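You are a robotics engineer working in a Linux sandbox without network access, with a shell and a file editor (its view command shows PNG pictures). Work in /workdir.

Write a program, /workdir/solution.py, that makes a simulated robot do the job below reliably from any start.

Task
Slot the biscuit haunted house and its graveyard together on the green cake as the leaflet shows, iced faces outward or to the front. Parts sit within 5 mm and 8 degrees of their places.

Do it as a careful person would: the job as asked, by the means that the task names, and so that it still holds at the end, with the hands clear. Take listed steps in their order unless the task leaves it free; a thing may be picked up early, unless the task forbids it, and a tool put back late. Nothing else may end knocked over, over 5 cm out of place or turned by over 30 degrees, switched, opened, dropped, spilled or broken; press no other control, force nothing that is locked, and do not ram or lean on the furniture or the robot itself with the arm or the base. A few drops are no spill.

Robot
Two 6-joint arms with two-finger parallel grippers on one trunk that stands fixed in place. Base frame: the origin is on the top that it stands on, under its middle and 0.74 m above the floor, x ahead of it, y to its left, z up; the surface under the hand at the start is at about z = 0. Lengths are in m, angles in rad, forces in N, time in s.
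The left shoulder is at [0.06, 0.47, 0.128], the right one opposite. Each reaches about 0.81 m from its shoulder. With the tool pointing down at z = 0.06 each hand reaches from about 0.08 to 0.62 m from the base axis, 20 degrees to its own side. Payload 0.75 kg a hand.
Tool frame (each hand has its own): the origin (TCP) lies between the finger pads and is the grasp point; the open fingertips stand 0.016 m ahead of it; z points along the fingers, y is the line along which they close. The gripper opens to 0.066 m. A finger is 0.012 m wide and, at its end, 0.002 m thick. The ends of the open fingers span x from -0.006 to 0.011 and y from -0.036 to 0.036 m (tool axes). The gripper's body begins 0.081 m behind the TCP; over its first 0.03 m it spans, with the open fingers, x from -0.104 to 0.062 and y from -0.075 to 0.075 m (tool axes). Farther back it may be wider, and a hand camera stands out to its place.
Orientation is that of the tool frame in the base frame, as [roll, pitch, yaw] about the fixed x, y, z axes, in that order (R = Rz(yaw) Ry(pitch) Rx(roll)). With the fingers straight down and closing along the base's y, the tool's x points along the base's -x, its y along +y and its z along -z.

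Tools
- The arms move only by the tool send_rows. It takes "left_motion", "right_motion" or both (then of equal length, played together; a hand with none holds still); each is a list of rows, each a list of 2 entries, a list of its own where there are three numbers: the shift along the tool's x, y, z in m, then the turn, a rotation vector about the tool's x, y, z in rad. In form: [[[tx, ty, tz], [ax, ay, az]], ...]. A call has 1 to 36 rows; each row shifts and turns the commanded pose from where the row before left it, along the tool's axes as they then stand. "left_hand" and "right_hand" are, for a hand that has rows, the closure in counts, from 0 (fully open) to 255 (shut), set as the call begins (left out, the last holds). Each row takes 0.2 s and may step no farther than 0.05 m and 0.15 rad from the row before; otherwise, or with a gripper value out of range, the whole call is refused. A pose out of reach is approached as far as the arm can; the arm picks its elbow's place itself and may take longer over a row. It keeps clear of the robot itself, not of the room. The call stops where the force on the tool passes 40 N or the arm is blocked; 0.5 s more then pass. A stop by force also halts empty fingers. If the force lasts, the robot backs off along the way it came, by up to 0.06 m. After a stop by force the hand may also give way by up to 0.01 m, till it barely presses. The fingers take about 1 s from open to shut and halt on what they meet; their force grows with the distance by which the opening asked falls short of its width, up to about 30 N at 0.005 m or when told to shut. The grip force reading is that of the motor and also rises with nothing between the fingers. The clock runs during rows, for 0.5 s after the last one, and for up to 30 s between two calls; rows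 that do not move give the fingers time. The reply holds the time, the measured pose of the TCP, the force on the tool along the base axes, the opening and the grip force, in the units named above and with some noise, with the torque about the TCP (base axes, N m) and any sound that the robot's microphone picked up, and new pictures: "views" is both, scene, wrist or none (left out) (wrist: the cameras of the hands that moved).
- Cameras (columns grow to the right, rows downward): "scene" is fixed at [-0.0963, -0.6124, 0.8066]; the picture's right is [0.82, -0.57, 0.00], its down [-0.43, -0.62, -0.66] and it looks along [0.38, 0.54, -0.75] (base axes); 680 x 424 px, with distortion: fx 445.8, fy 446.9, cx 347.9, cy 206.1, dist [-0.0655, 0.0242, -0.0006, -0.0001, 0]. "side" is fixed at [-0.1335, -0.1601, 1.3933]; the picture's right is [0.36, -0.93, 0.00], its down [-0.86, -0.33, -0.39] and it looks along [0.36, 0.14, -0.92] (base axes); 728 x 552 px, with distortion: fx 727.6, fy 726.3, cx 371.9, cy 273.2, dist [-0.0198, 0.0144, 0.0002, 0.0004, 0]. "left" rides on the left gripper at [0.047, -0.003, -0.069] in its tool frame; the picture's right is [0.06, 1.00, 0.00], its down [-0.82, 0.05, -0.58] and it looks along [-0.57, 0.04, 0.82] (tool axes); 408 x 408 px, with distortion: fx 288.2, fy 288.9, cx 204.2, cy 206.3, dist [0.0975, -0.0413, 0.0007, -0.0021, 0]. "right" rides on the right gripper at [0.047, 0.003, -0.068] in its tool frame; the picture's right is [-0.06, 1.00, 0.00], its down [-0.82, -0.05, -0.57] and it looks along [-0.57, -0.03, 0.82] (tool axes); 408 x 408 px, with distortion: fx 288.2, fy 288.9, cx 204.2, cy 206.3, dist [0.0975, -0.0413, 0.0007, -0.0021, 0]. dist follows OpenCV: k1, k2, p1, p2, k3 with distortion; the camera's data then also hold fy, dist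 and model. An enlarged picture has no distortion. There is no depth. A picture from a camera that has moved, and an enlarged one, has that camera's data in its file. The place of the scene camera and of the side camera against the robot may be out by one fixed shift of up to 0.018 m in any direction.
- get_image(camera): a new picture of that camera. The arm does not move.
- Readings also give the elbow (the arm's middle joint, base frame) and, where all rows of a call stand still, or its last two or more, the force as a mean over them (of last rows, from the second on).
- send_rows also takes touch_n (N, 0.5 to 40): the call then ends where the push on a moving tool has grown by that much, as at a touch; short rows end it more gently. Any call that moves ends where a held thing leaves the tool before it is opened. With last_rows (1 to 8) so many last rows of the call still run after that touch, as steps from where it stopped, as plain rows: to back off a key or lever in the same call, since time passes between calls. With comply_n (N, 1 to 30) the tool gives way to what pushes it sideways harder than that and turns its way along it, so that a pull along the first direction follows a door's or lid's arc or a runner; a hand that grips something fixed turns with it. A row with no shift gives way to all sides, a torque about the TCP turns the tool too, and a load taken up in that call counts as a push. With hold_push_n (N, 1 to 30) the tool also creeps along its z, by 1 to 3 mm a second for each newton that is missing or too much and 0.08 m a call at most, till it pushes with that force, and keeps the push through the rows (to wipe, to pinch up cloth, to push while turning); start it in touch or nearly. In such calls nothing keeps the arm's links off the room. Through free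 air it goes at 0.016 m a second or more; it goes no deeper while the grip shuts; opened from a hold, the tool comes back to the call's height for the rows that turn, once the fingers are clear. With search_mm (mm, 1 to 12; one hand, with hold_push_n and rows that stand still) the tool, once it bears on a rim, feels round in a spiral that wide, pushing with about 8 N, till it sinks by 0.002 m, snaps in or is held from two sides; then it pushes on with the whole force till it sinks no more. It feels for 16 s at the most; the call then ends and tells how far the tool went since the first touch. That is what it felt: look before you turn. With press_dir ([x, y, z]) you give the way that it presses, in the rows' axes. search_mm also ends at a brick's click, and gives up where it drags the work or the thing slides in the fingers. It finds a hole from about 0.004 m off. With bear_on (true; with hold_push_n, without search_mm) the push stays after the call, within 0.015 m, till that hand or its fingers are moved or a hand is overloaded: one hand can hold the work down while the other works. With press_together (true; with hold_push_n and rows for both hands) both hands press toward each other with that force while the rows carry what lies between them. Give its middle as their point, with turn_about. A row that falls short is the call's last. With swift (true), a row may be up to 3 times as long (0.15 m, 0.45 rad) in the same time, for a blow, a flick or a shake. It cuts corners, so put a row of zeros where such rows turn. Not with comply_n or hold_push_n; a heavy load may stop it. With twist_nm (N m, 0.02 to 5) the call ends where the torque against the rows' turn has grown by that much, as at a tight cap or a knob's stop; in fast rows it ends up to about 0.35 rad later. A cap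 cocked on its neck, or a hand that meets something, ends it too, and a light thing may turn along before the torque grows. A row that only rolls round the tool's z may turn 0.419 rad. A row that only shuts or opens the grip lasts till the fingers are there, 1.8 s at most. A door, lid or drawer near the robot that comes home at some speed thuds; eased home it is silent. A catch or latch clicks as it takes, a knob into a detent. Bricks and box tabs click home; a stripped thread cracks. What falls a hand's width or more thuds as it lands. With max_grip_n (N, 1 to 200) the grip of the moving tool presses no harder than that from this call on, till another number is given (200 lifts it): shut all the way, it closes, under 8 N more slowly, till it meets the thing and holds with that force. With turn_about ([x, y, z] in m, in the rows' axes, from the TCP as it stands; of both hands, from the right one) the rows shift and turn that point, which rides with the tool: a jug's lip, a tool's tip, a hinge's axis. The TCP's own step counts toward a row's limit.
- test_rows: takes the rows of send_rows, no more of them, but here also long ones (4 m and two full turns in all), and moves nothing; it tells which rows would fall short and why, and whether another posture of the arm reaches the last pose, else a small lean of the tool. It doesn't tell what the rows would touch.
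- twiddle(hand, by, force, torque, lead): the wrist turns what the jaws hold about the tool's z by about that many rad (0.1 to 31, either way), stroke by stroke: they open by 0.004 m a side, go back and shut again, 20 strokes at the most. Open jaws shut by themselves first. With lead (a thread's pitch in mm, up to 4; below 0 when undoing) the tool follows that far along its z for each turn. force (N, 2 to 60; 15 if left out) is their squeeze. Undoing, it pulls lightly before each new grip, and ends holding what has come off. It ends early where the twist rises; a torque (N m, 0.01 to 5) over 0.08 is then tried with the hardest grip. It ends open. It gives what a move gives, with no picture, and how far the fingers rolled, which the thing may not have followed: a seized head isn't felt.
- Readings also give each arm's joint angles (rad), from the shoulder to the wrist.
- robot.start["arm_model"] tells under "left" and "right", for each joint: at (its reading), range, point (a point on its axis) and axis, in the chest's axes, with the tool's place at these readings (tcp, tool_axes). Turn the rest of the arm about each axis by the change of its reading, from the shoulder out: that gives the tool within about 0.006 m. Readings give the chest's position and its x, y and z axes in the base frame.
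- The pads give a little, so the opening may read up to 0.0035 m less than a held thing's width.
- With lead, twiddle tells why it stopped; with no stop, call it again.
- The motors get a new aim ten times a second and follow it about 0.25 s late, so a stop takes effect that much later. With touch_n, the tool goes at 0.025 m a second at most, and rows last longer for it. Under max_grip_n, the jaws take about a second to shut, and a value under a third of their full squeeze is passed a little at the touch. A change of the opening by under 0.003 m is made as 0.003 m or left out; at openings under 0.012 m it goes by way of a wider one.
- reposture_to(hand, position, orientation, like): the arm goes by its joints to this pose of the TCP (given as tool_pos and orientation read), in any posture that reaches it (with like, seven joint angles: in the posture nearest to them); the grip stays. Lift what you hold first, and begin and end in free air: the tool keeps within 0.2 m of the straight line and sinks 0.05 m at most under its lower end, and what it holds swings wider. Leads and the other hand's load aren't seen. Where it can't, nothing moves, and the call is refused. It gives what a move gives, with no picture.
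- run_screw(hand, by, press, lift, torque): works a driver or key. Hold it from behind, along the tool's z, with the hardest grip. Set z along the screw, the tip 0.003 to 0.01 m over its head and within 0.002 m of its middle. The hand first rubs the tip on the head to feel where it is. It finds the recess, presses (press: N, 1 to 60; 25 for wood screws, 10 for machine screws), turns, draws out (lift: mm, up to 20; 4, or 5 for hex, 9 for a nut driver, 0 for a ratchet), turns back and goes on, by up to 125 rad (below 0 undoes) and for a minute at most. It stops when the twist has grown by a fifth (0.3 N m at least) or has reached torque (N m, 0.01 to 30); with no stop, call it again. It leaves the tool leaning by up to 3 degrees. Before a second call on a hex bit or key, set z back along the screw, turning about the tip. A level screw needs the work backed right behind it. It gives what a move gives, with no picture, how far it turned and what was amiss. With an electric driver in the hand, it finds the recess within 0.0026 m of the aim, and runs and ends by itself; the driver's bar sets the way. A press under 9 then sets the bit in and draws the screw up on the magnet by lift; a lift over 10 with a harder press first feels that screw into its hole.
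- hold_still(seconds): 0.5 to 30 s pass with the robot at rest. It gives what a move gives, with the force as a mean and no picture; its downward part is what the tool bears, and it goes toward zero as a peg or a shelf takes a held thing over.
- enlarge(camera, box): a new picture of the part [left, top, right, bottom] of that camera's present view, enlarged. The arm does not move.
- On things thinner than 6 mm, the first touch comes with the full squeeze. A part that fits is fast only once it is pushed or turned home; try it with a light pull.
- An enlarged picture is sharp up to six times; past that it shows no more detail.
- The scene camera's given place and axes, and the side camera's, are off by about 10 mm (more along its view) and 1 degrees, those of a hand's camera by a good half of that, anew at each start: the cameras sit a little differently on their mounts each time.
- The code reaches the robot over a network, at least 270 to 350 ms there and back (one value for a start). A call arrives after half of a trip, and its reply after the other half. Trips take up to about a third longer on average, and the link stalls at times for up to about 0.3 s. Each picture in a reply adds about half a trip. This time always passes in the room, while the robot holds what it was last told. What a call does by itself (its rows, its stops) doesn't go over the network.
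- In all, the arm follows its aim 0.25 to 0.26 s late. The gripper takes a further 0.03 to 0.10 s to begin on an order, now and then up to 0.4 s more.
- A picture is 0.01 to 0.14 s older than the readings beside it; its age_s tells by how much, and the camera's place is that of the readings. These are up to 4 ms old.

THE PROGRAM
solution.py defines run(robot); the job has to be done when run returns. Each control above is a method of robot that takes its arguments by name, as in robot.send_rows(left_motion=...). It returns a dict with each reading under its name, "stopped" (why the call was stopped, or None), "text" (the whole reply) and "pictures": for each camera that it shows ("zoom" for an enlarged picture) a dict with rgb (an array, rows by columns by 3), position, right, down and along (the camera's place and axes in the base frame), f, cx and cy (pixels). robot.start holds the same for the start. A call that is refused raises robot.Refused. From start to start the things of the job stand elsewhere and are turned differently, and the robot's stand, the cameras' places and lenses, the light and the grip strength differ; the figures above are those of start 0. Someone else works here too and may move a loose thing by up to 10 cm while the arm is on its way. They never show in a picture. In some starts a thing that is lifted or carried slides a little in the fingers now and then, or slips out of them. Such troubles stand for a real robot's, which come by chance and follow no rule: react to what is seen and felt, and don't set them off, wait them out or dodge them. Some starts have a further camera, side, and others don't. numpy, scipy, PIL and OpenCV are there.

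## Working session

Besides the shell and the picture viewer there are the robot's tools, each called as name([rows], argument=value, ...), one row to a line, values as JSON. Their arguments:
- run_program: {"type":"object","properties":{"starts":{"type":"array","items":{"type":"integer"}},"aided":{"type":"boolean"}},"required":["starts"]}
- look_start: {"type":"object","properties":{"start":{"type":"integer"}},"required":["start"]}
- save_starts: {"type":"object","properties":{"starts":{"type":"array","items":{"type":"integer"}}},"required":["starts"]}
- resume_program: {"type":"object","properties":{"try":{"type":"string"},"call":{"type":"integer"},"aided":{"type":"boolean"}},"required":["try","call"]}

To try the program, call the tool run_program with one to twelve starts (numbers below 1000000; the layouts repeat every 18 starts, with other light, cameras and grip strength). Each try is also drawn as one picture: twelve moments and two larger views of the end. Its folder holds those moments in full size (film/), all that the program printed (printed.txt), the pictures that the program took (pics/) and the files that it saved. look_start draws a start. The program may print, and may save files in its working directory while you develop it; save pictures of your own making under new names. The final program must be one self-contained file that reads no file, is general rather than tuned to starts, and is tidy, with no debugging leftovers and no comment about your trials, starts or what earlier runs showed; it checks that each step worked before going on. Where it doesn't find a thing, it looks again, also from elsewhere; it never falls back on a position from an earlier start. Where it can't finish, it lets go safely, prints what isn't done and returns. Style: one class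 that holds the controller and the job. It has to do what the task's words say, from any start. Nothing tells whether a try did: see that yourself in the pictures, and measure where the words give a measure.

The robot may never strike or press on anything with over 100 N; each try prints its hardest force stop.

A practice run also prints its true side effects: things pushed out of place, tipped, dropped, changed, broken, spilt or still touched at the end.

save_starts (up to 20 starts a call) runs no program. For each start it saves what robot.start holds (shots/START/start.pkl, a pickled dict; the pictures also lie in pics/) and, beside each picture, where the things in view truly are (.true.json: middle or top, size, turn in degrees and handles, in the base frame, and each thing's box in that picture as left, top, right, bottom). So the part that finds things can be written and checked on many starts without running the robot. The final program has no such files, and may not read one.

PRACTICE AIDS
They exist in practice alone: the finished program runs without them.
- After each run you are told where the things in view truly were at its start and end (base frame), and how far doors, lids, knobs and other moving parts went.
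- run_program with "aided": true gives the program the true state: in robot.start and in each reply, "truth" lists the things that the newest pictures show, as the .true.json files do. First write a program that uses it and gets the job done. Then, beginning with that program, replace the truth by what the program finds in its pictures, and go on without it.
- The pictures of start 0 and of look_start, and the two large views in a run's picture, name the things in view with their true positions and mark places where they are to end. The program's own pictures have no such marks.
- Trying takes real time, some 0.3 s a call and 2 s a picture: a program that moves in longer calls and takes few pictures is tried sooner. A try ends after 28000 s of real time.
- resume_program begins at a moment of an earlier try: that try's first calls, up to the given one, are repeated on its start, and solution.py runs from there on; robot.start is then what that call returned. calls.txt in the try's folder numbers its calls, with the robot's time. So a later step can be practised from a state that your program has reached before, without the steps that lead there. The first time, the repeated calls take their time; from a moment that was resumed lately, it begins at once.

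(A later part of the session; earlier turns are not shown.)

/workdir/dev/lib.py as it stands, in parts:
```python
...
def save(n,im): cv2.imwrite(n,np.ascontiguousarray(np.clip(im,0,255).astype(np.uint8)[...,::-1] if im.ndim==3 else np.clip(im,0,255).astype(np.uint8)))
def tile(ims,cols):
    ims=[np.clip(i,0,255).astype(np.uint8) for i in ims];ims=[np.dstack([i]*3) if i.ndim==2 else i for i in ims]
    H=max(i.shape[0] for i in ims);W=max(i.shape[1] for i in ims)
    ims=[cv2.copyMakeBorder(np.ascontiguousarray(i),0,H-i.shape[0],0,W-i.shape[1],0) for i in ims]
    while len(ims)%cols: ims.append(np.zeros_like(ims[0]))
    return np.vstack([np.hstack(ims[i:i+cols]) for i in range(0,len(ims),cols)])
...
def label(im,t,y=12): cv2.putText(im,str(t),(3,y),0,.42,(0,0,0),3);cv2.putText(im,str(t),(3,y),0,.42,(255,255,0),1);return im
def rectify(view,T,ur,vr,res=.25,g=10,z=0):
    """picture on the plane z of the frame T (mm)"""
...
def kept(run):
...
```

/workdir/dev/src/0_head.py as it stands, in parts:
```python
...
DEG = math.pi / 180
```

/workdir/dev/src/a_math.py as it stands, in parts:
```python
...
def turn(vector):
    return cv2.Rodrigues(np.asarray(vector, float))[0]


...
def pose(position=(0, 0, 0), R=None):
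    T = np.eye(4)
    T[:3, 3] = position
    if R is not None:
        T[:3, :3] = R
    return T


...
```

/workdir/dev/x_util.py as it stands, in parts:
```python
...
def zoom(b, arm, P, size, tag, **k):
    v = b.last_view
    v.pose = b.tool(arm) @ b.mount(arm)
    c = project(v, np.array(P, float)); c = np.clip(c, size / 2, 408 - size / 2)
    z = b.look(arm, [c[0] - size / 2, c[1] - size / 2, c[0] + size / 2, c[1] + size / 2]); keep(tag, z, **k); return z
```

```bash
cd /workdir/dev/src; cat m_motion.py
```

```text
class Builder:
    """Controls both arms and builds the house."""

    def __init__(self, robot):
        self.robot = robot
        self.arms = self.left, self.right = [self.new_arm(name) for name in ("left", "right")]
        self.cake = None
        self.sightings = []

    # ------------------------------------------------------------ arms: state

    def new_arm(self, name):
        """An arm's state. Its errors are the joints' offsets, the camera's and the shoulder's."""
        start = self.robot.start
        shoulder = np.add(start["chest position"], start["arm_model"][name]["point"][1])
        side = np.sign(shoulder[1])
        arm = Record(name=name, side=side, shoulder=shoulder, errors=np.zeros(15), load=None,
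                     signs=np.array([-side, 1, 1, -side, 1, -side]))
        self.read(arm, start)
        arm.aim = arm.joints + give(arm.joints)[0]
        arm.mount = invert(self.read_tool(arm, arm.joints)) @ make_view(start["pictures"][name]).pose
        return arm

    def read(self, arm, reply):
        """Takes the joint angles from a reply, sharpened by the finer reading of the tool."""
        q = np.delete(reply[arm.name + "_joint angles"], 2) * arm.signs
        T = self.read_tool(arm, q)
        R = Rotation.from_euler("xyz", reply[arm.name + "_orientation"]).as_matrix()
        miss = np.r_[reply[arm.name + "_tool_pos"] - T[:3, 3], turn_vector(R @ T[:3, :3].T)]
        J, weight = jacobian(q), np.repeat([50.0, 0.4], 3)
        arm.joints = q + np.linalg.solve(J.T @ (weight[:, None] * J) + np.eye(6), J.T @ (weight * miss))
        arm.gap = reply[arm.name + "_finger_gap"]

    def other(self, arm):
        return self.right if arm is self.left else self.left

    def read_tool(self, arm, q):
        return shifted(chain(q)[0], arm.shoulder)

    def tool(self, arm, q=None):
        """Where the tool truly is, now or at these joint readings."""
        q = arm.joints if q is None else q
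        return shifted(chain(q + arm.errors[:6])[0], arm.shoulder + arm.errors[12:])

    def mount(self, arm):
        return arm.mount @ twist(arm.errors[6:12])

    def joints(self, arm, T):
        """The joint readings at which the tool is truly at this pose."""
        return joints_for(shifted(T, -arm.shoulder - arm.errors[12:])) - arm.errors[:6]

    # ------------------------------------------------------------ arms: moving

    def send(self, arm, aims, **options):
        """Sends rows that lead the arm's aim through these joint angles; False if it stopped."""
        rows, reached = [], []
        for aim in aims:
            before = reached[-1] if reached else arm.aim
            far, turned = apart(chain(before)[0], chain(aim)[0])
            count = 1 + int(max(far / 0.046, turned / 0.138))
            for k in range(count):
                a, b = [before + (aim - before) * (k + n) / count for n in (0, 1)]
                step = untwist(invert(chain(a)[0]) @ chain(b)[0]).round(7)
                rows.append([step[:3].tolist(), step[3:].tolist()])
                reached.append(b)
        for first in range(0, len(rows), 36):
            reply = self.robot.send_rows(**{arm.name + "_motion": rows[first:first + 36]}, **options)
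            for each in self.arms:
                self.read(each, reply)
            arm.aim = reached[min(first + 36, len(rows)) - 1]
            if reply["stopped"] or "out of reach" in reply["text"]:
                self.note("stop", arm.name, reply["stopped"], reply["text"][-300:])
                arm.aim = arm.joints + give(arm.joints)[0]
                return False
        return True

    def follow(self, arm, path, learn=0.6, **options):
        """Moves through joint angles, leading each joint by its sag and friction, then lets the
        aim rest where the joints hold still. What is missed corrects the reckoned aim."""
        aims, way, before = [], np.zeros(6), arm.joints
        for q in path:
            sag, friction = give(q)
            way = np.where(abs(q - before) > 1e-5, np.sign(q - before), way)
            aims.append(q + sag + way * friction)
            before = q
        done = self.send(arm, aims + [aims[-1]] * 2 + [path[-1] + sag], **options)
        if done:
            arm.aim = arm.aim - learn * (path[-1] - arm.joints)
        return done

    def joint_path(self, start, goal):
        far, turned = apart(chain(start)[0], chain(goal)[0])
        count = 2 + int(1.8 * max(far / 0.04, turned / 0.13, abs(goal - start).max() / 0.13))
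        return [start + (goal - start) * t for t in eased(count)]

    def straight_path(self, arm, start, goal, step=0.02):
        far, turned = apart(start, goal)
        count = 1 + int(1.8 * max(far / step, turned / (4 * step)))
        return [self.joints(arm, blend(start, goal, t)) for t in eased(count)]

    def slide(self, arm, goal, step=0.02, **options):
        """Moves the tool straight to a pose."""
        return self.follow(arm, self.straight_path(arm, self.tool(arm), goal, step), **options)

    def settle(self, arm, goal, point=(0, 0, 0), within=(0.4, 0.4, 1.0, 8, 8, 8), tries=10):
        """Nudges the fewest joints, again and again, till a point that rides with the tool is at
        its goal within so many mm along, and mrad about, the base's axes."""
        scale = np.array(within) * MM
        for attempt in range(tries + 1):
            T = self.tool(arm)
            miss = np.r_[apply(goal, point) - apply(T, point), turn_vector(goal[:3, :3] @ T[:3, :3].T)] / scale
            self.note("settle", arm.name, attempt, miss * within)
            if abs(miss).max() < 1 or attempt == tries:
                return abs(miss).max() < 1
            J = jacobian(arm.joints + arm.errors[:6], point) / scale[:, None]
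            risk = ((J * NUDGE_NOISE) ** 2).sum(axis=0)
            options = []
            for chosen in JOINT_SETS:
                nudge = np.linalg.lstsq(J * chosen, miss, rcond=1e-9)[0] * chosen
                options.append((((miss - J @ nudge) ** 2).sum() + risk @ chosen, nudge))
            self.follow(arm, [arm.joints + min(options, key=lambda option: option[0])[1]])

    def set_fingers(self, arm, gap, force=200, rows=5):
        """Opens the fingers to a gap; with none, shuts them with this force."""
        counts = int(round(np.interp(gap, FINGER_GAPS, FINGER_COUNTS)))
        self.send(arm, [arm.aim] * rows, max_grip_n=force, **{arm.name + "_hand": counts})

    # ------------------------------------------------------------ arms: looking and calibrating

    def look(self, arm, box=None):
        """A picture from the hand's camera (enlarged, with a box), with the camera's true pose."""
        if box is None:
            picture = self.robot.get_image(camera=arm.name)["pictures"][arm.name]
        else:
            picture = self.robot.enlarge(camera=arm.name, box=[int(v) for v in box])["pictures"]["zoom"]
        view = make_view(picture)
        view.arm, view.joints = arm, arm.joints
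        view.creep = invert(self.read_tool(arm, arm.joints) @ arm.mount) @ view.pose
        view.pose = self.tool(arm) @ self.mount(arm) @ view.creep
        return view

    def calibrate(self):
        """Fits both arms' errors and the cake's pose to all sightings of the cake."""
        spread = np.r_[ARM_SPREAD, ARM_SPREAD, 0.1, 0.1, 0.002, 0.3]
        for _ in range(6):
            known = np.r_[self.left.errors, self.right.errors, 0, 0, self.cake[2, 3] - CAKE_TOP, 0]
            H, g = np.diag(spread ** -2.0), known / spread ** 2
            for seen in self.sightings:
                arm = seen.arm
                camera = self.tool(arm, seen.joints) @ self.mount(arm) @ seen.creep
                miss = untwist(invert(self.cake @ seen.camera) @ camera)
                to_camera = np.kron(np.eye(2), camera[:3, :3].T)
                J, first = np.zeros((6, 34)), 0 if arm is self.left else 15
                J[:, first:first + 6] = to_camera @ jacobian(seen.joints + arm.errors[:6], self.mount(arm)[:3, 3])
                J[:, first + 6:first + 12] = np.eye(6)
                J[:, first + 12:first + 15] = to_camera[:, :3]
                J[:, 30:33] = -to_camera[:, :3]
                J[:, 33] = -to_camera @ np.r_[np.cross(Z, camera[:3, 3] - self.cake[:3, 3]), Z]
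                seen.misfit = math.sqrt(miss @ seen.weight @ miss / 6)
                weight = seen.weight / (1 + (seen.misfit / 2) ** 2) ** (0.5 if seen.misfit < 1e9 else 1)
                H, g = H + J.T @ weight @ J, g + J.T @ weight @ miss
            step = -np.linalg.solve(H, g)
            self.left.errors, self.right.errors = self.left.errors + step[:15], self.right.errors + step[15:30]
            self.cake = flat_pose(*(self.cake[:3, 3] + step[30:33]), yaw_of(self.cake) + step[33])

    def add_sighting(self, view, fit):
        """Keeps where a picture puts its camera relative to the cake, and how surely."""
        camera = invert(fit.pose) @ view.pose
        R, p = camera[:3, :3], camera[:3, 3]
        to_cake = np.block([[R, np.cross(np.eye(3), p) @ R], [np.zeros((3, 3)), R]])
        covariance = 3 * np.linalg.inv(to_cake.T @ fit.information @ to_cake) + np.diag(VIEW_SPREAD ** 2)
        self.sightings.append(Record(arm=view.arm, joints=view.joints, creep=view.creep, camera=camera,
                                     weight=np.linalg.inv(covariance)))
        self.calibrate()

    def fit_cake(self, view, T, solids=(), vague=(), reaches=(6, 5, 4, 3, 2, 2)):
        for _ in range(2):
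            edges = visible_edges(view, CAKE, T, solids, vague)
            fit = refine([(view, edges)], T, [0.02] * 3 + [0.1] * 3, reaches)
            T, reaches = fit.pose, (3, 2, 2)
        return fit

    def find_cake(self, view, near=None):
        """Finds the cake in a hand's picture, though the camera's pose is only roughly known."""
        green = np.clip(greenness(view.rgb), 0, 0.4)
        if near is None:
            mask, ground = from_above(view, (green > 0.22).astype(np.float32), CAKE_TOP)
            cover, near = match_slab(mask, ground, CAKE, np.arange(-30, 31, 3) * DEG)
            if cover < 0.3:
                return None
        vague = hand_solids(view.pose @ invert(self.mount(view.arm)), view.arm.gap)[-4:]
        about = pose(CAKE_MIDDLE)
        poses = [near @ about @ flat_pose(0, 0, z, yaw) @ invert(about)
                 for yaw in np.arange(-15, 16, 2.5) * DEG for z in (-0.02, 0, 0.02)]
        _, T = search(view, edge_maps(view, 2.5, green), visible_edges(view, CAKE, near), poses,
                      grid((4 * MM * X, 15), (4 * MM * Y, 15)))
        fit = self.fit_cake(view, T, vague=vague, reaches=(9, 7, 5, 4, 3, 2))
        self.note("cake", view.arm.name, round(fit.support, 2), fit.count, untwist(invert(near) @ fit.pose) * 1e3)
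        return fit if fit.support > 0.6 and fit.count > 120 else None

    def eye_pose(self, arm, eye, target, roll):
        """The tool pose from which the camera, at the eye, looks at the target."""
        ahead = unit(target - eye)
        right = unit(np.cross(Z, ahead))
        R = np.array([right, np.cross(ahead, right), ahead]).T @ about_z(roll)
        return pose(eye, R) @ invert(self.mount(arm))
```

```bash
cd /workdir/dev; cat dbg.py x_cal.py x_util.py lib.py
```

```text
# ======== development only
import pickle, traceback, time
np.set_printoptions(precision=2, suppress=True, linewidth=200)
_LOG = open('log.txt', 'w')
KEEP = []
def _note(self, *a):
    print(getattr(self, 'calls', 0), *[round(float(x), 4) if isinstance(x, (float, np.floating)) else x for x in a], file=_LOG, flush=True)
Builder.note = _note
class Spy:
    def __init__(s, robot):
        s.r = robot; s.start = robot.start; s.Refused = robot.Refused; s.n = 0; s.last = dict(robot.start); s.b = None; s.pics = 0
    def __getattr__(s, name):
        def call(**k):
            r = getattr(s.r, name)(**k); s.n += 1; s.last.update(r)
            if r.get('pictures'): s.pics += 1
            if s.b is not None: s.b.calls = s.n
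            return r
        return call
def keep(tag, view=None, **k):
    d = dict(tag=tag, **k)
    if view is not None:
        d['view'] = Record(**{a: (b.astype(np.uint8) if a == 'rgb' else b.name if a == 'arm' else b) for a, b in vars(view).items() if a not in ('tones', 'maps')})
    pickle.dump(d, _KEEP); _KEEP.flush()
_KEEP = open('keep.pkl', 'wb')
def make(robot):
    spy = Spy(robot); b = Builder(spy); spy.b = b; return b
def tl(p, yaw=0, pitch=0, roll=0):
    return pose(p, turn(yaw * DEG * Z) @ DOWN @ about_y(pitch * DEG) @ turn(roll * DEG * X))
def jgo(b, arm, T):
    q = b.joints(arm, T)
    assert within_reach(q, 0), ('unreachable', arm.name, T[:3, 3], q)
    return b.follow(arm, b.joint_path(arm.joints, q))
def park(b, arm):
    T = b.tool(arm)
    if T[2, 3] < 0.2: b.slide(arm, shifted(T, (0.22 - T[2, 3]) * Z))
    jgo(b, arm, tl((0.26, arm.side * 0.42, 0.25), 0, 0))
def cal(b, n=7):
    v = make_view(b.robot.start['pictures']['scene'])
    m, g = from_above(v, (greenness(v.rgb) > .22).astype(np.float32), CAKE_TOP)
    b.cake = match_slab(m, g, CAKE, np.arange(-30, 31, 3) * DEG)[1]
    for arm in b.arms: park(b, arm)
    for arm in b.arms:
        seen = []
        for k in range(n):
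            target = apply(b.cake, CAKE_MIDDLE); C = []
            for az in np.arange(-90, 91, 15) * DEG:
                for el in np.array([40, 55, 70, 85]) * DEG:
                    for roll in np.arange(-120, 121, 30) * DEG:
                        for d in (0.28, 0.34):
                            eye = target + d * np.array([-math.cos(el) * math.cos(az), math.cos(el) * math.sin(az), math.sin(el)])
                            T = b.eye_pose(arm, eye, target, roll); q = b.joints(arm, T)
                            if not within_reach(q, .15) or abs(q[3]) > 1.3: continue
                            P = np.vstack([apply(U, s.box[[0, 1, 0, 1, 0, 1, 0, 1], 0][:, None] * X + s.box[[0, 0, 1, 1, 0, 0, 1, 1], 1][:, None] * Y + s.box[[0, 0, 0, 0, 1, 1, 1, 1], 2][:, None] * Z) for s, U in hand_solids(T, .066)])
                            if P[:, 2].min() < .19 or P[:, 0].max() > target[0] + .09 or P[:, 0].min() < .08 or (P[:, 1] * arm.side).min() < -.2: continue
                            C.append(q)
            C = np.array(C); w = np.array([3, 2, 2, 1.5, 1.5, .7])
            if seen: q = C[np.argmax(np.min(np.linalg.norm((C[:, None] - np.array(seen)) * w, axis=2), 1))]
            else: q = C[np.argmin(np.linalg.norm((C - C.mean(0)) * w, axis=1))]
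            seen.append(q)
            b.follow(arm, b.joint_path(arm.joints, q))
            b.note('miss', (q - arm.joints) * 1e3, len(C))
            v = b.look(arm); fit = b.find_cake(v, b.cake if k else None)
            keep('cal', v, fit=fit, cake=b.cake)
            if fit is not None:
                if not b.sightings: b.cake = flat_pose(*fit.pose[:2, 3], CAKE_TOP, yaw_of(fit.pose))
                b.add_sighting(v, fit)
                b.note('errors', arm.errors * 1e3, b.cake[:3, 3] * 1e3, yaw_of(b.cake) / DEG, np.array([s.misfit for s in b.sightings]))
        park(b, arm)
def fast(b, n=6):
    import os
    st = b.robot.start
    key = '/workdir/dev/cals/%.4f_%.4f.pkl' % (st['left_tool_pos'][0], st['pictures']['scene']['position'][0])
    if os.path.exists(key):
        b.left.errors, b.right.errors, b.cake = pickle.load(open(key, 'rb'))
        for arm in b.arms: park(b, arm)
    else:
        cal(b, n)
        try: pickle.dump((b.left.errors, b.right.errors, b.cake), open(key, 'wb'))
        except Exception as e: print(e)
def extra(b):
    return [l for l in b.robot.last['text'].split('\n') if not any(l.startswith(k) for k in ('left_', 'right_', 'time', 'chest'))]
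def things(robot):
    t = robot.start['truth']; return t['things'] if isinstance(t, dict) else t
def aimpose(b, arm, eye, target, roll=0, up=16):
    T = b.eye_pose(arm, np.array(eye, float), np.array(target, float), roll * DEG)
    return T @ b.mount(arm) @ pose((0, 0, 0), turn(-up * DEG * X)) @ invert(b.mount(arm))
def zoom(b, arm, P, size, tag, **k):
    v = b.last_view
    v.pose = b.tool(arm) @ b.mount(arm)
    c = project(v, np.array(P, float)); c = np.clip(c, size / 2, 408 - size / 2)
    z = b.look(arm, [c[0] - size / 2, c[1] - size / 2, c[0] + size / 2, c[1] + size / 2]); keep(tag, z, **k); return z
"""loads the program's sections for offline work"""
import glob,os
_d=os.path.dirname(os.path.abspath(__file__))
for _f in sorted(glob.glob(_d+'/src/*.py')): exec(compile(open(_f).read(),_f,'exec'))
import pickle,json,sys,time
np.set_printoptions(precision=2,suppress=True,linewidth=170)
def save(n,im): cv2.imwrite(n,np.ascontiguousarray(np.clip(im,0,255).astype(np.uint8)[...,::-1] if im.ndim==3 else np.clip(im,0,255).astype(np.uint8)))
def tile(ims,cols):
    ims=[np.clip(i,0,255).astype(np.uint8) for i in ims];ims=[np.dstack([i]*3) if i.ndim==2 else i for i in ims]
    H=max(i.shape[0] for i in ims);W=max(i.shape[1] for i in ims)
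    ims=[cv2.copyMakeBorder(np.ascontiguousarray(i),0,H-i.shape[0],0,W-i.shape[1],0) for i in ims]
    while len(ims)%cols: ims.append(np.zeros_like(ims[0]))
    return np.vstack([np.hstack(ims[i:i+cols]) for i in range(0,len(ims),cols)])
def draw(view,P,k=1,col=(255,0,255),im=None,r=10):
    if im is None: im=cv2.resize(np.clip(view.rgb,0,255).astype(np.uint8),None,fx=k,fy=k,interpolation=cv2.INTER_CUBIC)
    if len(P):
      for u in project(view,np.asarray(P)):
        if np.abs(u).max()<3000: cv2.circle(im,(int(((u[0]+.5)*k-.5)*16),int(((u[1]+.5)*k-.5)*16)),r,col,-1,cv2.LINE_AA,4)
    return im
def label(im,t,y=12): cv2.putText(im,str(t),(3,y),0,.42,(0,0,0),3);cv2.putText(im,str(t),(3,y),0,.42,(255,255,0),1);return im
def rectify(view,T,ur,vr,res=.25,g=10,z=0):
    """picture on the plane z of the frame T (mm)"""
    u=np.arange(ur[0],ur[1],res);v=np.arange(vr[1],vr[0],-res)
    P=np.stack([*np.meshgrid(u,v),np.full((len(v),len(u)),float(z))],-1)*MM
    im=np.clip(cv2.remap(view.rgb,project(view,apply(T,P)).astype(np.float32),None,cv2.INTER_CUBIC),0,255).astype(np.uint8)
    if g:
        ov=im.copy()
        for k in np.arange(np.ceil(ur[0]/g),ur[1]/g):
            x=int(round((k*g-ur[0])/res));cv2.line(ov,(x,0),(x,len(v)),(0,255,255) if k%5 else (255,255,0),1)
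        for k in np.arange(np.ceil(vr[0]/g),vr[1]/g):
            y=int(round((vr[1]-k*g)/res));cv2.line(ov,(0,y),(len(u),y),(0,255,255) if k%5 else (255,255,0),1)
        im=cv2.addWeighted(im,.75,ov,.25,0)
        for k in np.arange(np.ceil(ur[0]/g),ur[1]/g): cv2.putText(im,str(int(k*g)),(int((k*g-ur[0])/res)-8,10),0,.33,(255,255,255),1)
        for k in np.arange(np.ceil(vr[0]/g),vr[1]/g): cv2.putText(im,str(int(k*g)),(0,int((vr[1]-k*g)/res)+4),0,.33,(255,255,255),1)
    return im
def kept(run):
    out=[]
    with open(glob.glob(f'/workdir/runs/{run}*/keep.pkl')[0],'rb') as f:
        while True:
            try: d=pickle.load(f)
            except Exception: break
            if 'view' in d: d['view'].rgb=d['view'].rgb.astype(np.float32)
            out.append(d)
    return out
```

View /workdir/start0/pics/000_scene.png

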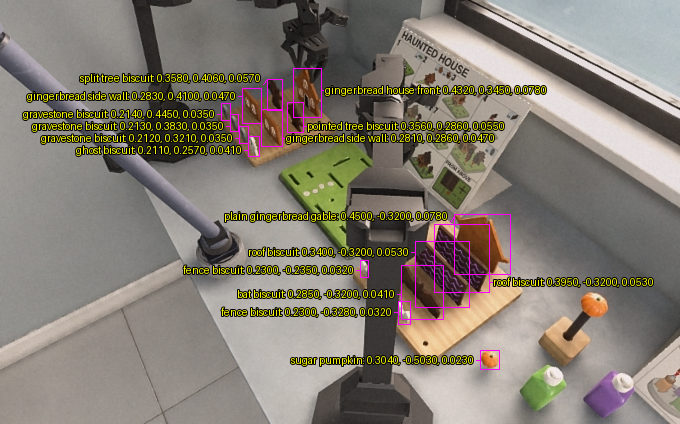

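```bash
cd /workdir; ls shots/0 shots/0/pics runs/014_start0 runs/014_start0/film | head -60; python -c "
import json
d=json.load(open('shots/0/pics/000_scene.true.json'))
t=d['things'] if isinstance(d,dict) else d
if isinstance(d,dict): print({k:v for k,v in d.items() if k!='things'})
for x in t: print(x)
"; cat dev/x4.py
```

```text
runs/014_start0:
calls.txt
film
film.png
keep.pkl
log.txt
pics
printed.txt
solution.py

runs/014_start0/film:
00_0s.png
01_21s.png
02_56s.png
03_82s.png
04_110s.png
05_141s.png
06_178s.png
07_215s.png
08_272s.png
09_330s.png
10_410s.png
11_469s.png

shots/0:
pics
start.pkl

shots/0/pics:
000_left.json
000_left.png
000_left.true.json
000_right.json
000_right.png
000_right.true.json
000_scene.json
000_scene.png
000_scene.true.json
000_side.json
000_side.png
000_side.true.json
{'time_s': 0.0}
{'name': 'gingerbread house front', 'centre': [0.432, 0.345, 0.078], 'size': [0.153, 0.007, 0.145], 'yaw': -91.0, 'tilt': 0, 'foot_top_z': [0.006, 0.151], 'box': [293, 68, 321, 117]}
{'name': 'gingerbread side wall', 'centre': [0.283, 0.41, 0.047], 'size': [0.091, 0.007, 0.082], 'yaw': -91.0, 'tilt': 0, 'foot_top_z': [0.006, 0.088], 'box': [242, 88, 261, 123]}
{'name': 'gingerbread side wall', 'centre': [0.281, 0.286, 0.047], 'size': [0.091, 0.007, 0.082], 'yaw': -91.0, 'tilt': 0, 'foot_top_z': [0.006, 0.088], 'box': [261, 109, 282, 146]}
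{'name': 'split tree biscuit', 'centre': [0.358, 0.406, 0.057], 'size': [0.084, 0.007, 0.102], 'yaw': -91.0, 'tilt': 0, 'foot_top_z': [0.006, 0.108], 'box': [267, 79, 282, 110]}
{'name': 'pointed tree biscuit', 'centre': [0.356, 0.286, 0.055], 'size': [0.084, 0.007, 0.098], 'yaw': -91.0, 'tilt': 0, 'foot_top_z': [0.006, 0.104], 'box': [287, 102, 303, 132]}
{'name': 'ghost biscuit', 'centre': [0.211, 0.257, 0.041], 'size': [0.044, 0.007, 0.07], 'yaw': -91.0, 'tilt': 0, 'foot_top_z': [0.006, 0.076], 'box': [248, 136, 259, 156]}
{'name': 'gravestone biscuit', 'centre': [0.214, 0.445, 0.035], 'size': [0.032, 0.007, 0.058], 'yaw': -91.0, 'tilt': 0, 'foot_top_z': [0.006, 0.064], 'box': [221, 103, 230, 120]}
{'name': 'gravestone biscuit', 'centre': [0.213, 0.383, 0.035], 'size': [0.032, 0.007, 0.058], 'yaw': -91.0, 'tilt': 0, 'foot_top_z': [0.006, 0.064], 'box': [230, 114, 238, 131]}
{'name': 'gravestone biscuit', 'centre': [0.212, 0.321, 0.035], 'size': [0.032, 0.007, 0.058], 'yaw': -91.0, 'tilt': 0, 'foot_top_z': [0.006, 0.064], 'box': [239, 126, 248, 143]}
{'name': 'plain gingerbread gable', 'centre': [0.45, -0.32, 0.078], 'size': [0.153, 0.007, 0.145], 'yaw': -90.0, 'tilt': 0, 'foot_top_z': [0.006, 0.151], 'box': [454, 214, 510, 274]}
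{'name': 'bat biscuit', 'centre': [0.285, -0.32, 0.041], 'size': [0.132, 0.007, 0.07], 'yaw': -90.0, 'tilt': 0, 'foot_top_z': [0.006, 0.076], 'box': [401, 265, 443, 319]}
{'name': 'roof biscuit', 'centre': [0.34, -0.32, 0.053], 'size': [0.136, 0.007, 0.093], 'yaw': -90.0, 'tilt': 0, 'foot_top_z': [0.006, 0.099], 'box': [415, 241, 469, 307]}
{'name': 'roof biscuit', 'centre': [0.395, -0.32, 0.053], 'size': [0.136, 0.007, 0.093], 'yaw': -90.0, 'tilt': 0, 'foot_top_z': [0.006, 0.099], 'box': [434, 224, 489, 292]}
{'name': 'sugar pumpkin', 'centre': [0.304, -0.503, 0.023], 'size': [0.032, 0.032, 0.045], 'yaw': -19.0, 'tilt': 0, 'foot_top_z': [0.0, 0.045], 'box': [480, 350, 499, 369]}
{'name': 'fence biscuit', 'centre': [0.23, -0.235, 0.032], 'size': [0.062, 0.007, 0.051], 'yaw': -90.0, 'tilt': 0, 'foot_top_z': [0.006, 0.057], 'box': [360, 260, 368, 277]}
{'name': 'fence biscuit', 'centre': [0.23, -0.328, 0.032], 'size': [0.062, 0.007, 0.051], 'yaw': -90.0, 'tilt': 0, 'foot_top_z': [0.006, 0.057], 'box': [398, 301, 410, 324]}
def run(robot):
    b = make(robot); fast(b); truth = things(robot)
    for arm, c in ((b.left, (.33, .345, .02)), (b.right, (.345, -.32, .02))):
        c = np.array(c)
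        for off in ((-.12, -.2 * arm.side, .24), (-.05, -.02 * arm.side, .3), (-.17, -.05 * arm.side, .24), (.0, -.2 * arm.side, .22)):
            for roll in (0, 30, -30, 60, -60, 90, -90):
                O = aimpose(b, arm, c + off, c, roll, 12); q = b.joints(arm, O)
                if within_reach(q) and q[1] > -.45: break
            else: continue
            jgo(b, arm, O); keep('rack', b.look(arm), side=arm.side)
        park(b, arm)
    holder, obs, s = b.right, b.left, -1
    spot = np.array([.3, -.09, .29]); b.last_view = make_view(robot.start['pictures'][obs.name])
    jgo(b, obs, aimpose(b, obs, spot + (0, .25, -.03), spot + (0, 0, -.04)))
    done = set()
    for t in truth:
        c = np.array(t['centre']) - (.004, 0, 0)
        if c[1] * s < 0 or t['name'] in done: continue
        done.add(t['name']); top = t['centre'][2] + t['size'][2] / 2
        deep = .012 if 'gable' in t['name'] else .006 if 'bat' in t['name'] else -.002 if 'roof' in t['name'] else .002 if 'pump' in t['name'] else .008
        G = tl((c[0], c[1], top - deep), t['yaw'] + 180 if 'pump' not in t['name'] else 0); op = .05 if 'pump' in t['name'] else .022
        b.set_fingers(holder, op)
        jgo(b, holder, shifted(G, (.27 - G[2, 3]) * Z)); b.slide(holder, shifted(G, .04 * Z)); b.settle(holder, shifted(G, .04 * Z), within=(1, 1, 2, 10, 10, 10))
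        keep('above', b.look(holder), name=t['name'], truth=t)
        b.slide(holder, G, step=.01); b.settle(holder, G, within=(1, 1, 1, 10, 10, 10))
        b.set_fingers(holder, 0, force=3, rows=3); G = b.tool(holder)
        b.note('grip', t['name'], holder.gap, b.robot.last[holder.name + '_grasp_force'])
        b.slide(holder, shifted(G, .025 * Z), step=.006); b.slide(holder, shifted(G, (.28 - G[2, 3]) * Z))
        keep('own', b.look(holder), name=t['name'], tool=b.tool(holder))
        jgo(b, holder, tl(spot, 0))
        b.note('carried', holder.gap)
        zoom(b, obs, spot + (0, 0, deep - t['size'][2] / 2), max(90, max(t['size']) * 1150 + 50), 'part', name=t['name'], tool=b.tool(holder), grasp=G, truth=t)
        keep('own', b.look(holder), name=t['name'], tool=b.tool(holder))
        if 'roof' in t['name'] or 'gable' in t['name']:
            for p, r in ((25, 0), (-25, 0), (0, 30), (0, -30), (0, 0)):
                if not within_reach(b.joints(holder, tl(spot + (0, -.02, 0), 0, p, r))): continue
                jgo(b, holder, tl(spot + (0, -.02, 0), 0, p, r)); b.note('tilted', p, r, holder.gap)
                keep('tilt', b.look(holder), name=t['name'], tool=b.tool(holder)); keep('tilt', b.look(obs), name=t['name'], tool=b.tool(holder))
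        jgo(b, holder, shifted(G, (.28 - G[2, 3]) * Z)); b.slide(holder, shifted(G, .02 * Z))
        b.settle(holder, shifted(G, .02 * Z), (0, 0, top - deep))
        b.slide(holder, shifted(G, .004 * Z), step=.004)
        b.note('back', (b.tool(holder)[:3, 3] - G[:3, 3]) * 1e3, b.robot.last[holder.name + '_force'])
        b.set_fingers(holder, op); b.slide(holder, shifted(G, .04 * Z), step=.01); b.slide(holder, shifted(G, (.27 - G[2, 3]) * Z))
```

```bash
cd /workdir; ls /tmp/*.png /workdir/*.png /workdir/dev/*.png 2>/dev/null | head -80; ls runs/*/pics | head -100
```

```text
/tmp/a.png
/tmp/b.png
/tmp/side0.png
/tmp/side1.png
runs/002_start1/pics:
000_left.json
000_left.png
000_right.json
000_right.png
000_scene.json
000_scene.png
000_side.json
000_side.png

runs/003_start13/pics:
000_left.json
000_left.png
000_right.json
000_right.png
000_scene.json
000_scene.png
000_side.json
000_side.png
001_zoom.json
001_zoom.png
002_zoom.json
002_zoom.png
003_zoom.json
003_zoom.png
004_zoom.json
004_zoom.png
005_zoom.json
005_zoom.png
006_zoom.json
006_zoom.png
007_zoom.json
007_zoom.png
008_zoom.json
008_zoom.png
009_zoom.json
009_zoom.png

runs/004_start13/pics:
000_left.json
000_left.png
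000_right.json
000_right.png
000_scene.json
000_scene.png
000_side.json
000_side.png
055_left.json
055_left.png
056_left.json
056_left.png
057_left.json
057_left.png
059_left.json
059_left.png
061_left.json
061_left.png
062_left.json
062_left.png
064_left.json
064_left.png
065_zoom.json
065_zoom.png
066_left.json
066_left.png
071_right.json
071_right.png
072_right.json
072_right.png
074_right.json
074_right.png
075_right.json
075_right.png
077_right.json
077_right.png
078_right.json
078_right.png
080_right.json
080_right.png
081_zoom.json
081_zoom.png
082_right.json
082_right.png

runs/005_start0/pics:
000_left.json
000_left.png
000_right.json
000_right.png
000_scene.json
000_scene.png
000_side.json
000_side.png
006_left.json
006_left.png
008_left.json
008_left.png
010_left.json
010_left.png
012_left.json
```

```bash
cd /workdir/dev; python -c "
from lib import *
K=kept('014')
print([(k['tag'],k.get('name','')) for k in K])
R=[k for k in K if k['tag']=='rack']
save('/tmp/a.png',tile([k['view'].rgb for k in R],4))
"
```

```text
[('rack', ''), ('rack', ''), ('rack', ''), ('rack', ''), ('rack', ''), ('rack', ''), ('rack', ''), ('rack', ''), ('above', 'plain gingerbread gable'), ('own', 'plain gingerbread gable'), ('part', 'plain gingerbread gable'), ('own', 'plain gingerbread gable'), ('tilt', 'plain gingerbread gable'), ('tilt', 'plain gingerbread gable'), ('tilt', 'plain gingerbread gable'), ('tilt', 'plain gingerbread gable'), ('tilt', 'plain gingerbread gable'), ('tilt', 'plain gingerbread gable'), ('above', 'bat biscuit'), ('own', 'bat biscuit'), ('part', 'bat biscuit'), ('own', 'bat biscuit'), ('above', 'roof biscuit'), ('own', 'roof biscuit'), ('part', 'roof biscuit'), ('own', 'roof biscuit'), ('tilt', 'roof biscuit'), ('tilt', 'roof biscuit'), ('tilt', 'roof biscuit'),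 ('tilt', 'roof biscuit'), ('tilt', 'roof biscuit'), ('tilt', 'roof biscuit'), ('above', 'sugar pumpkin'), ('own', 'sugar pumpkin'), ('part', 'sugar pumpkin'), ('own', 'sugar pumpkin'), ('above', 'fence biscuit'), ('own', 'fence biscuit'), ('part', 'fence biscuit'), ('own', 'fence biscuit')]
```

View /tmp/a.png

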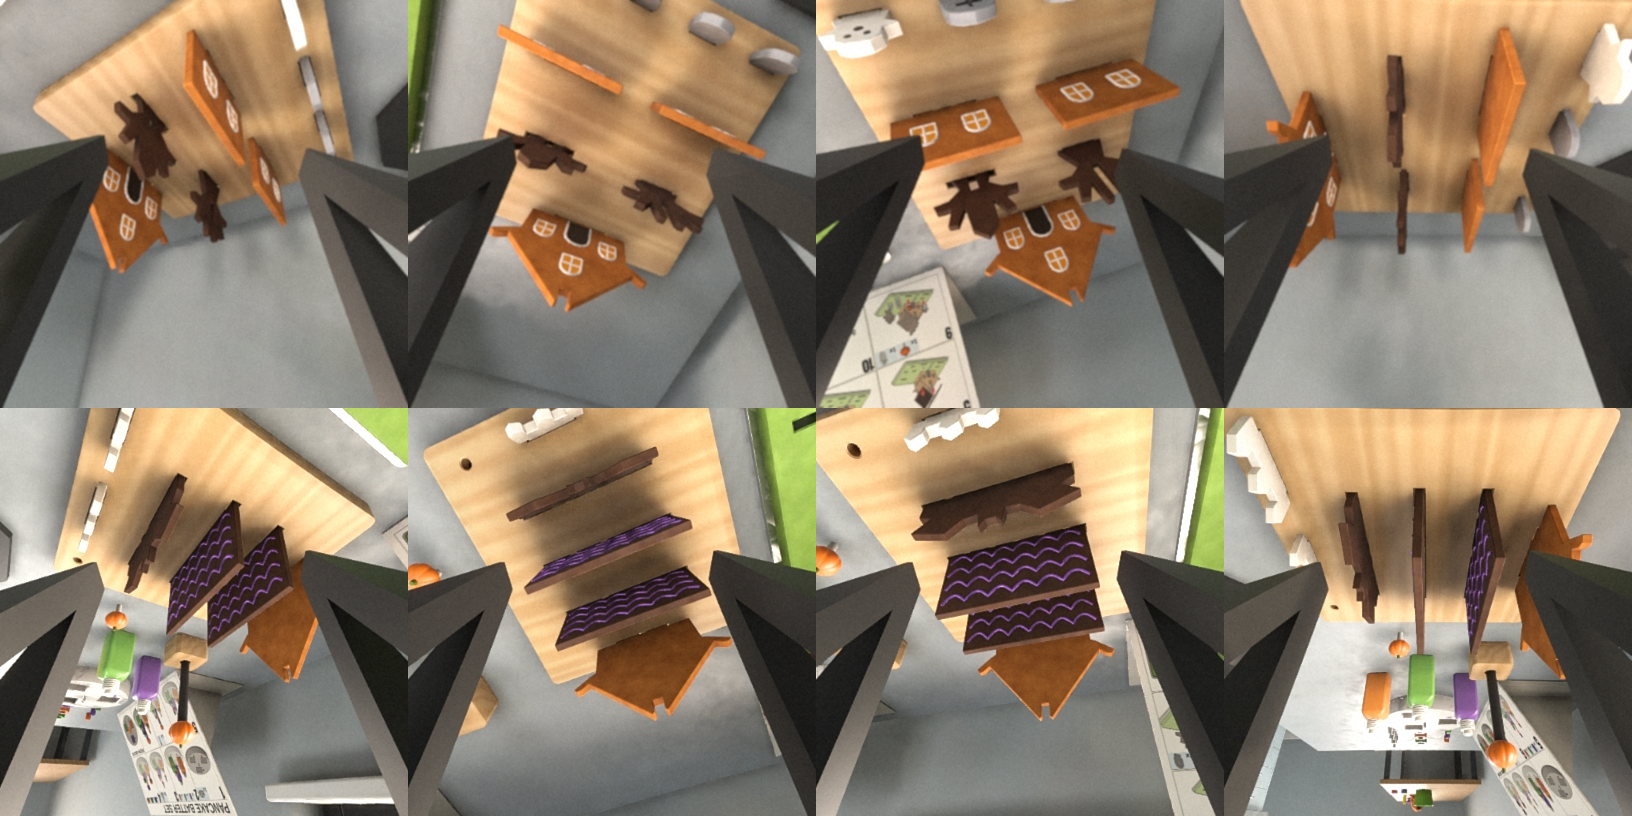

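```bash
cd /workdir/dev; python -c "
from lib import *
import glob
ims=[cv2.imread(f)[...,::-1] for f in sorted(glob.glob('/workdir/runs/003_start13/pics/*zoom.png'))]
print([i.shape for i in ims])
save('/tmp/b.png',tile([cv2.resize(i,None,fx=.7,fy=.7,interpolation=cv2.INTER_AREA) for i in ims],3))
"
```

```text
[(549, 728, 3), (549, 728, 3), (549, 728, 3), (549, 728, 3), (549, 728, 3), (549, 728, 3), (549, 728, 3), (549, 728, 3), (549, 728, 3)]
```

View /tmp/b.png

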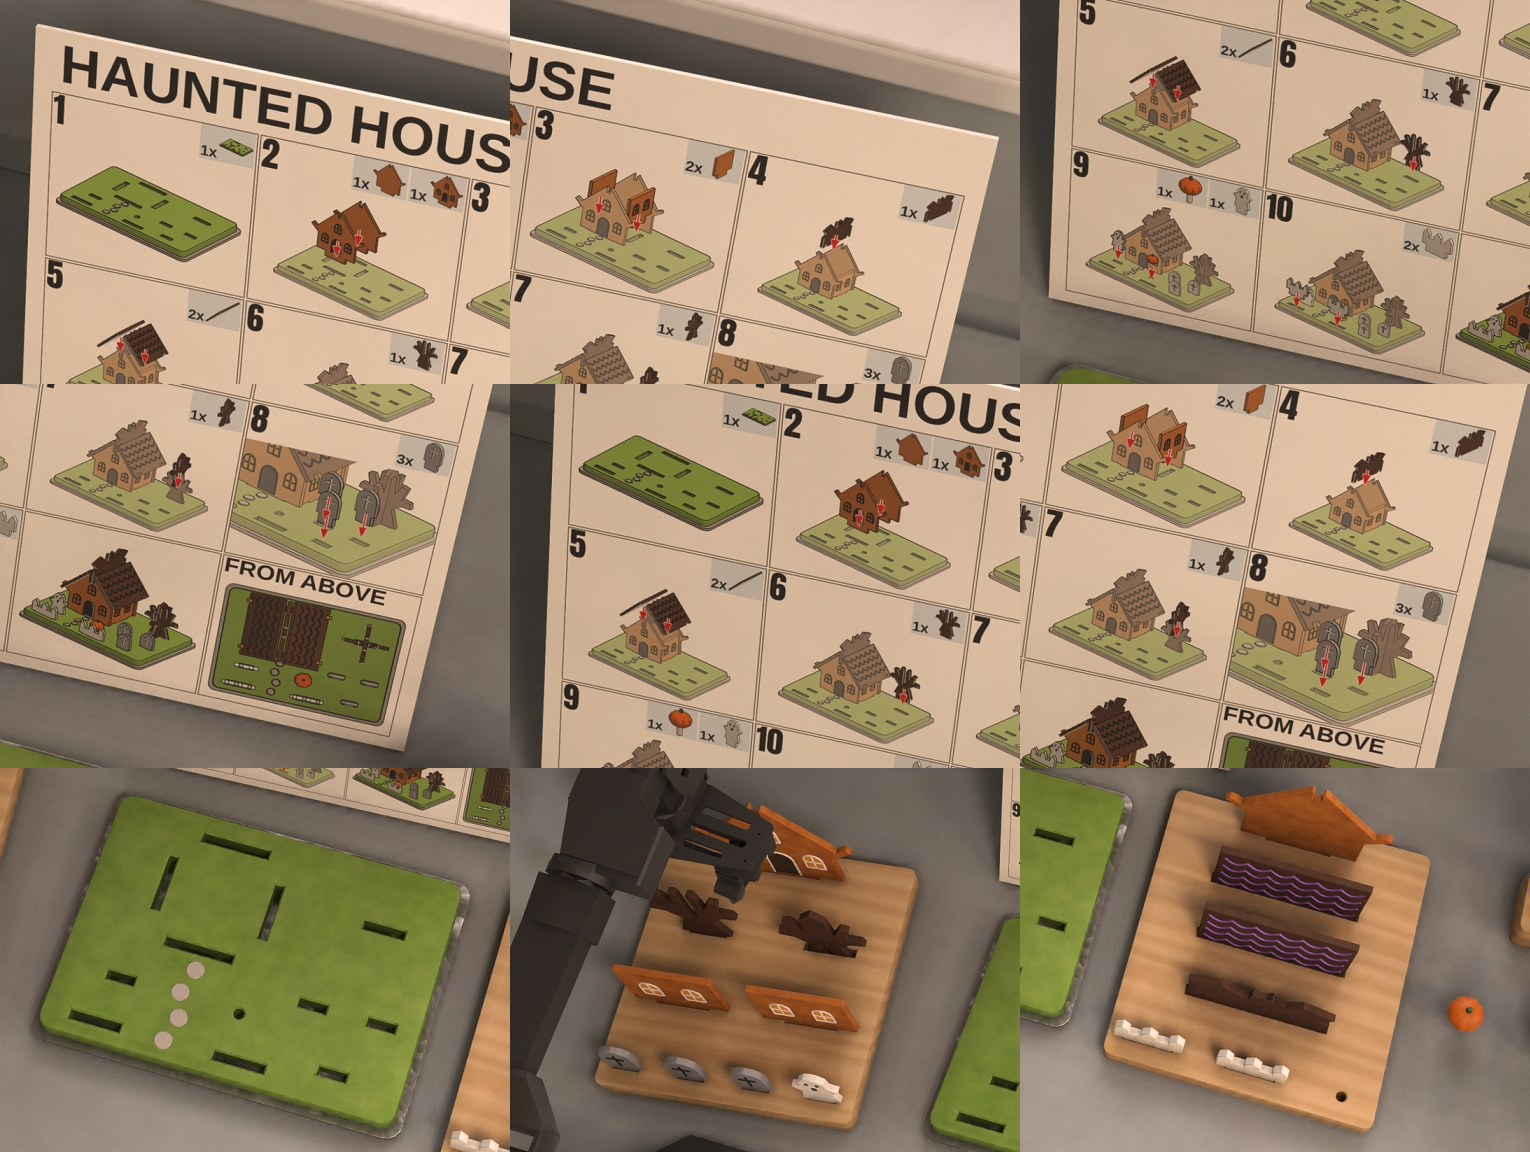

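```bash
cd /workdir/dev; python -c "
from lib import *
F=pickle.load(open('fixed.pkl','rb'))
print(type(F), len(F))
if isinstance(F,dict):
    for k,v in list(F.items())[:40]: print(k, type(v), getattr(v,'shape',None) if not isinstance(v,(tuple,list)) else [type(a) for a in v])
else: print(F[0])
"; cat /workdir/runs/014_start0/calls.txt | head -20; cat /workdir/runs/014_start0/printed.txt | head
```

```text
<class 'dict'> 36
(0, 'scene') <class 'tuple'> [<class 'types.SimpleNamespace'>, <class 'numpy.ndarray'>]
(0, 'side') <class 'tuple'> [<class 'types.SimpleNamespace'>, <class 'numpy.ndarray'>]
(1, 'scene') <class 'tuple'> [<class 'types.SimpleNamespace'>, <class 'numpy.ndarray'>]
(1, 'side') <class 'tuple'> [<class 'types.SimpleNamespace'>, <class 'numpy.ndarray'>]
(2, 'scene') <class 'tuple'> [<class 'types.SimpleNamespace'>, <class 'numpy.ndarray'>]
(2, 'side') <class 'tuple'> [<class 'types.SimpleNamespace'>, <class 'numpy.ndarray'>]
(3, 'scene') <class 'tuple'> [<class 'types.SimpleNamespace'>, <class 'numpy.ndarray'>]
(3, 'side') <class 'tuple'> [<class 'types.SimpleNamespace'>, <class 'numpy.ndarray'>]
(4, 'scene') <class 'tuple'> [<class 'types.SimpleNamespace'>, <class 'numpy.ndarray'>]
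(4, 'side') <class 'tuple'> [<class 'types.SimpleNamespace'>, <class 'numpy.ndarray'>]
(5, 'scene') <class 'tuple'> [<class 'types.SimpleNamespace'>, <class 'numpy.ndarray'>]
(5, 'side') <class 'tuple'> [<class 'types.SimpleNamespace'>, <class 'numpy.ndarray'>]
(6, 'scene') <class 'tuple'> [<class 'types.SimpleNamespace'>, <class 'numpy.ndarray'>]
(6, 'side') <class 'tuple'> [<class 'types.SimpleNamespace'>, <class 'numpy.ndarray'>]
(7, 'scene') <class 'tuple'> [<class 'types.SimpleNamespace'>, <class 'numpy.ndarray'>]
(7, 'side') <class 'tuple'> [<class 'types.SimpleNamespace'>, <class 'numpy.ndarray'>]
(8, 'scene') <class 'tuple'> [<class 'types.SimpleNamespace'>, <class 'numpy.ndarray'>]
(8, 'side') <class 'tuple'> [<class 'types.SimpleNamespace'>, <class 'numpy.ndarray'>]
(9, 'scene') <class 'tuple'> [<class 'types.SimpleNamespace'>, <class 'numpy.ndarray'>]
(9, 'side') <class 'tuple'> [<class 'types.SimpleNamespace'>, <class 'numpy.ndarray'>]
(10, 'scene') <class 'tuple'> [<class 'types.SimpleNamespace'>, <class 'numpy.ndarray'>]
(10, 'side') <class 'tuple'> [<class 'types.SimpleNamespace'>, <class 'numpy.ndarray'>]
(11, 'scene') <class 'tuple'> [<class 'types.SimpleNamespace'>, <class 'numpy.ndarray'>]
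(11, 'side') <class 'tuple'> [<class 'types.SimpleNamespace'>, <class 'numpy.ndarray'>]
(12, 'scene') <class 'tuple'> [<class 'types.SimpleNamespace'>, <class 'numpy.ndarray'>]
(12, 'side') <class 'tuple'> [<class 'types.SimpleNamespace'>, <class 'numpy.ndarray'>]
(13, 'scene') <class 'tuple'> [<class 'types.SimpleNamespace'>, <class 'numpy.ndarray'>]
(13, 'side') <class 'tuple'> [<class 'types.SimpleNamespace'>, <class 'numpy.ndarray'>]
(14, 'scene') <class 'tuple'> [<class 'types.SimpleNamespace'>, <class 'numpy.ndarray'>]
(14, 'side') <class 'tuple'> [<class 'types.SimpleNamespace'>, <class 'numpy.ndarray'>]
(15, 'scene') <class 'tuple'> [<class 'types.SimpleNamespace'>, <class 'numpy.ndarray'>]
(15, 'side') <class 'tuple'> [<class 'types.SimpleNamespace'>, <class 'numpy.ndarray'>]
(16, 'scene') <class 'tuple'> [<class 'types.SimpleNamespace'>, <class 'numpy.ndarray'>]
(16, 'side') <class 'tuple'> [<class 'types.SimpleNamespace'>, <class 'numpy.ndarray'>]
(17, 'scene') <class 'tuple'> [<class 'types.SimpleNamespace'>, <class 'numpy.ndarray'>]
(17, 'side') <class 'tuple'> [<class 'types.SimpleNamespace'>, <class 'numpy.ndarray'>]
1 3.5 s send_rows
2 8.0 s send_rows
3 14.8 s send_rows
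4 15.2 s get_image
5 21.0 s send_rows
6 21.3 s get_image
7 25.3 s send_rows
8 25.7 s get_image
9 32.3 s send_rows
10 32.6 s get_image
11 35.1 s send_rows
12 42.7 s send_rows
13 49.5 s send_rows
14 49.9 s get_image
15 55.6 s send_rows
16 55.9 s get_image
17 59.3 s send_rows
18 59.6 s get_image
19 65.0 s send_rows
20 65.3 s get_image
```

```bash
cd /workdir/dev; cat > t1.py <<'E'
from lib import *
F=pickle.load(open('fixed.pkl','rb'))
print(vars(F[0,'scene'][0]).keys(), F[0,'scene'][1], F[0,'side'][1])
ims=[]
for s in range(18):
    v,T=F[s,'side']
    if not hasattr(v,'rgb') or v.rgb is None: v.rgb=cv2.imread(f'/workdir/shots/{s}/pics/000_side.png')[...,::-1]
    v.rgb=v.rgb.astype(np.float32)
    R=T@pose((0,0,-.021),turn(-90*DEG*Z))
    im=rectify(v,R,(-560,900),(-480,420),res=3,g=100)
    ims.append(label(im,f'{s} {T[:3,3].round(3)}',25))
save('/tmp/a.png',tile(ims,4))
E
python t1.py
```

```text
dict_keys(['rgb', 'pose', 'focal', 'centre', 'dist', 'tones']) [[ 1.    0.05  0.01  0.35]
 [-0.05  1.    0.    0.05]
 [-0.01 -0.    1.    0.01]
 [ 0.    0.    0.    1.  ]] [[ 1.   -0.01 -0.    0.38]
 [ 0.01  1.    0.01  0.04]
 [ 0.   -0.01  1.    0.02]
 [ 0.    0.    0.    1.  ]]
```

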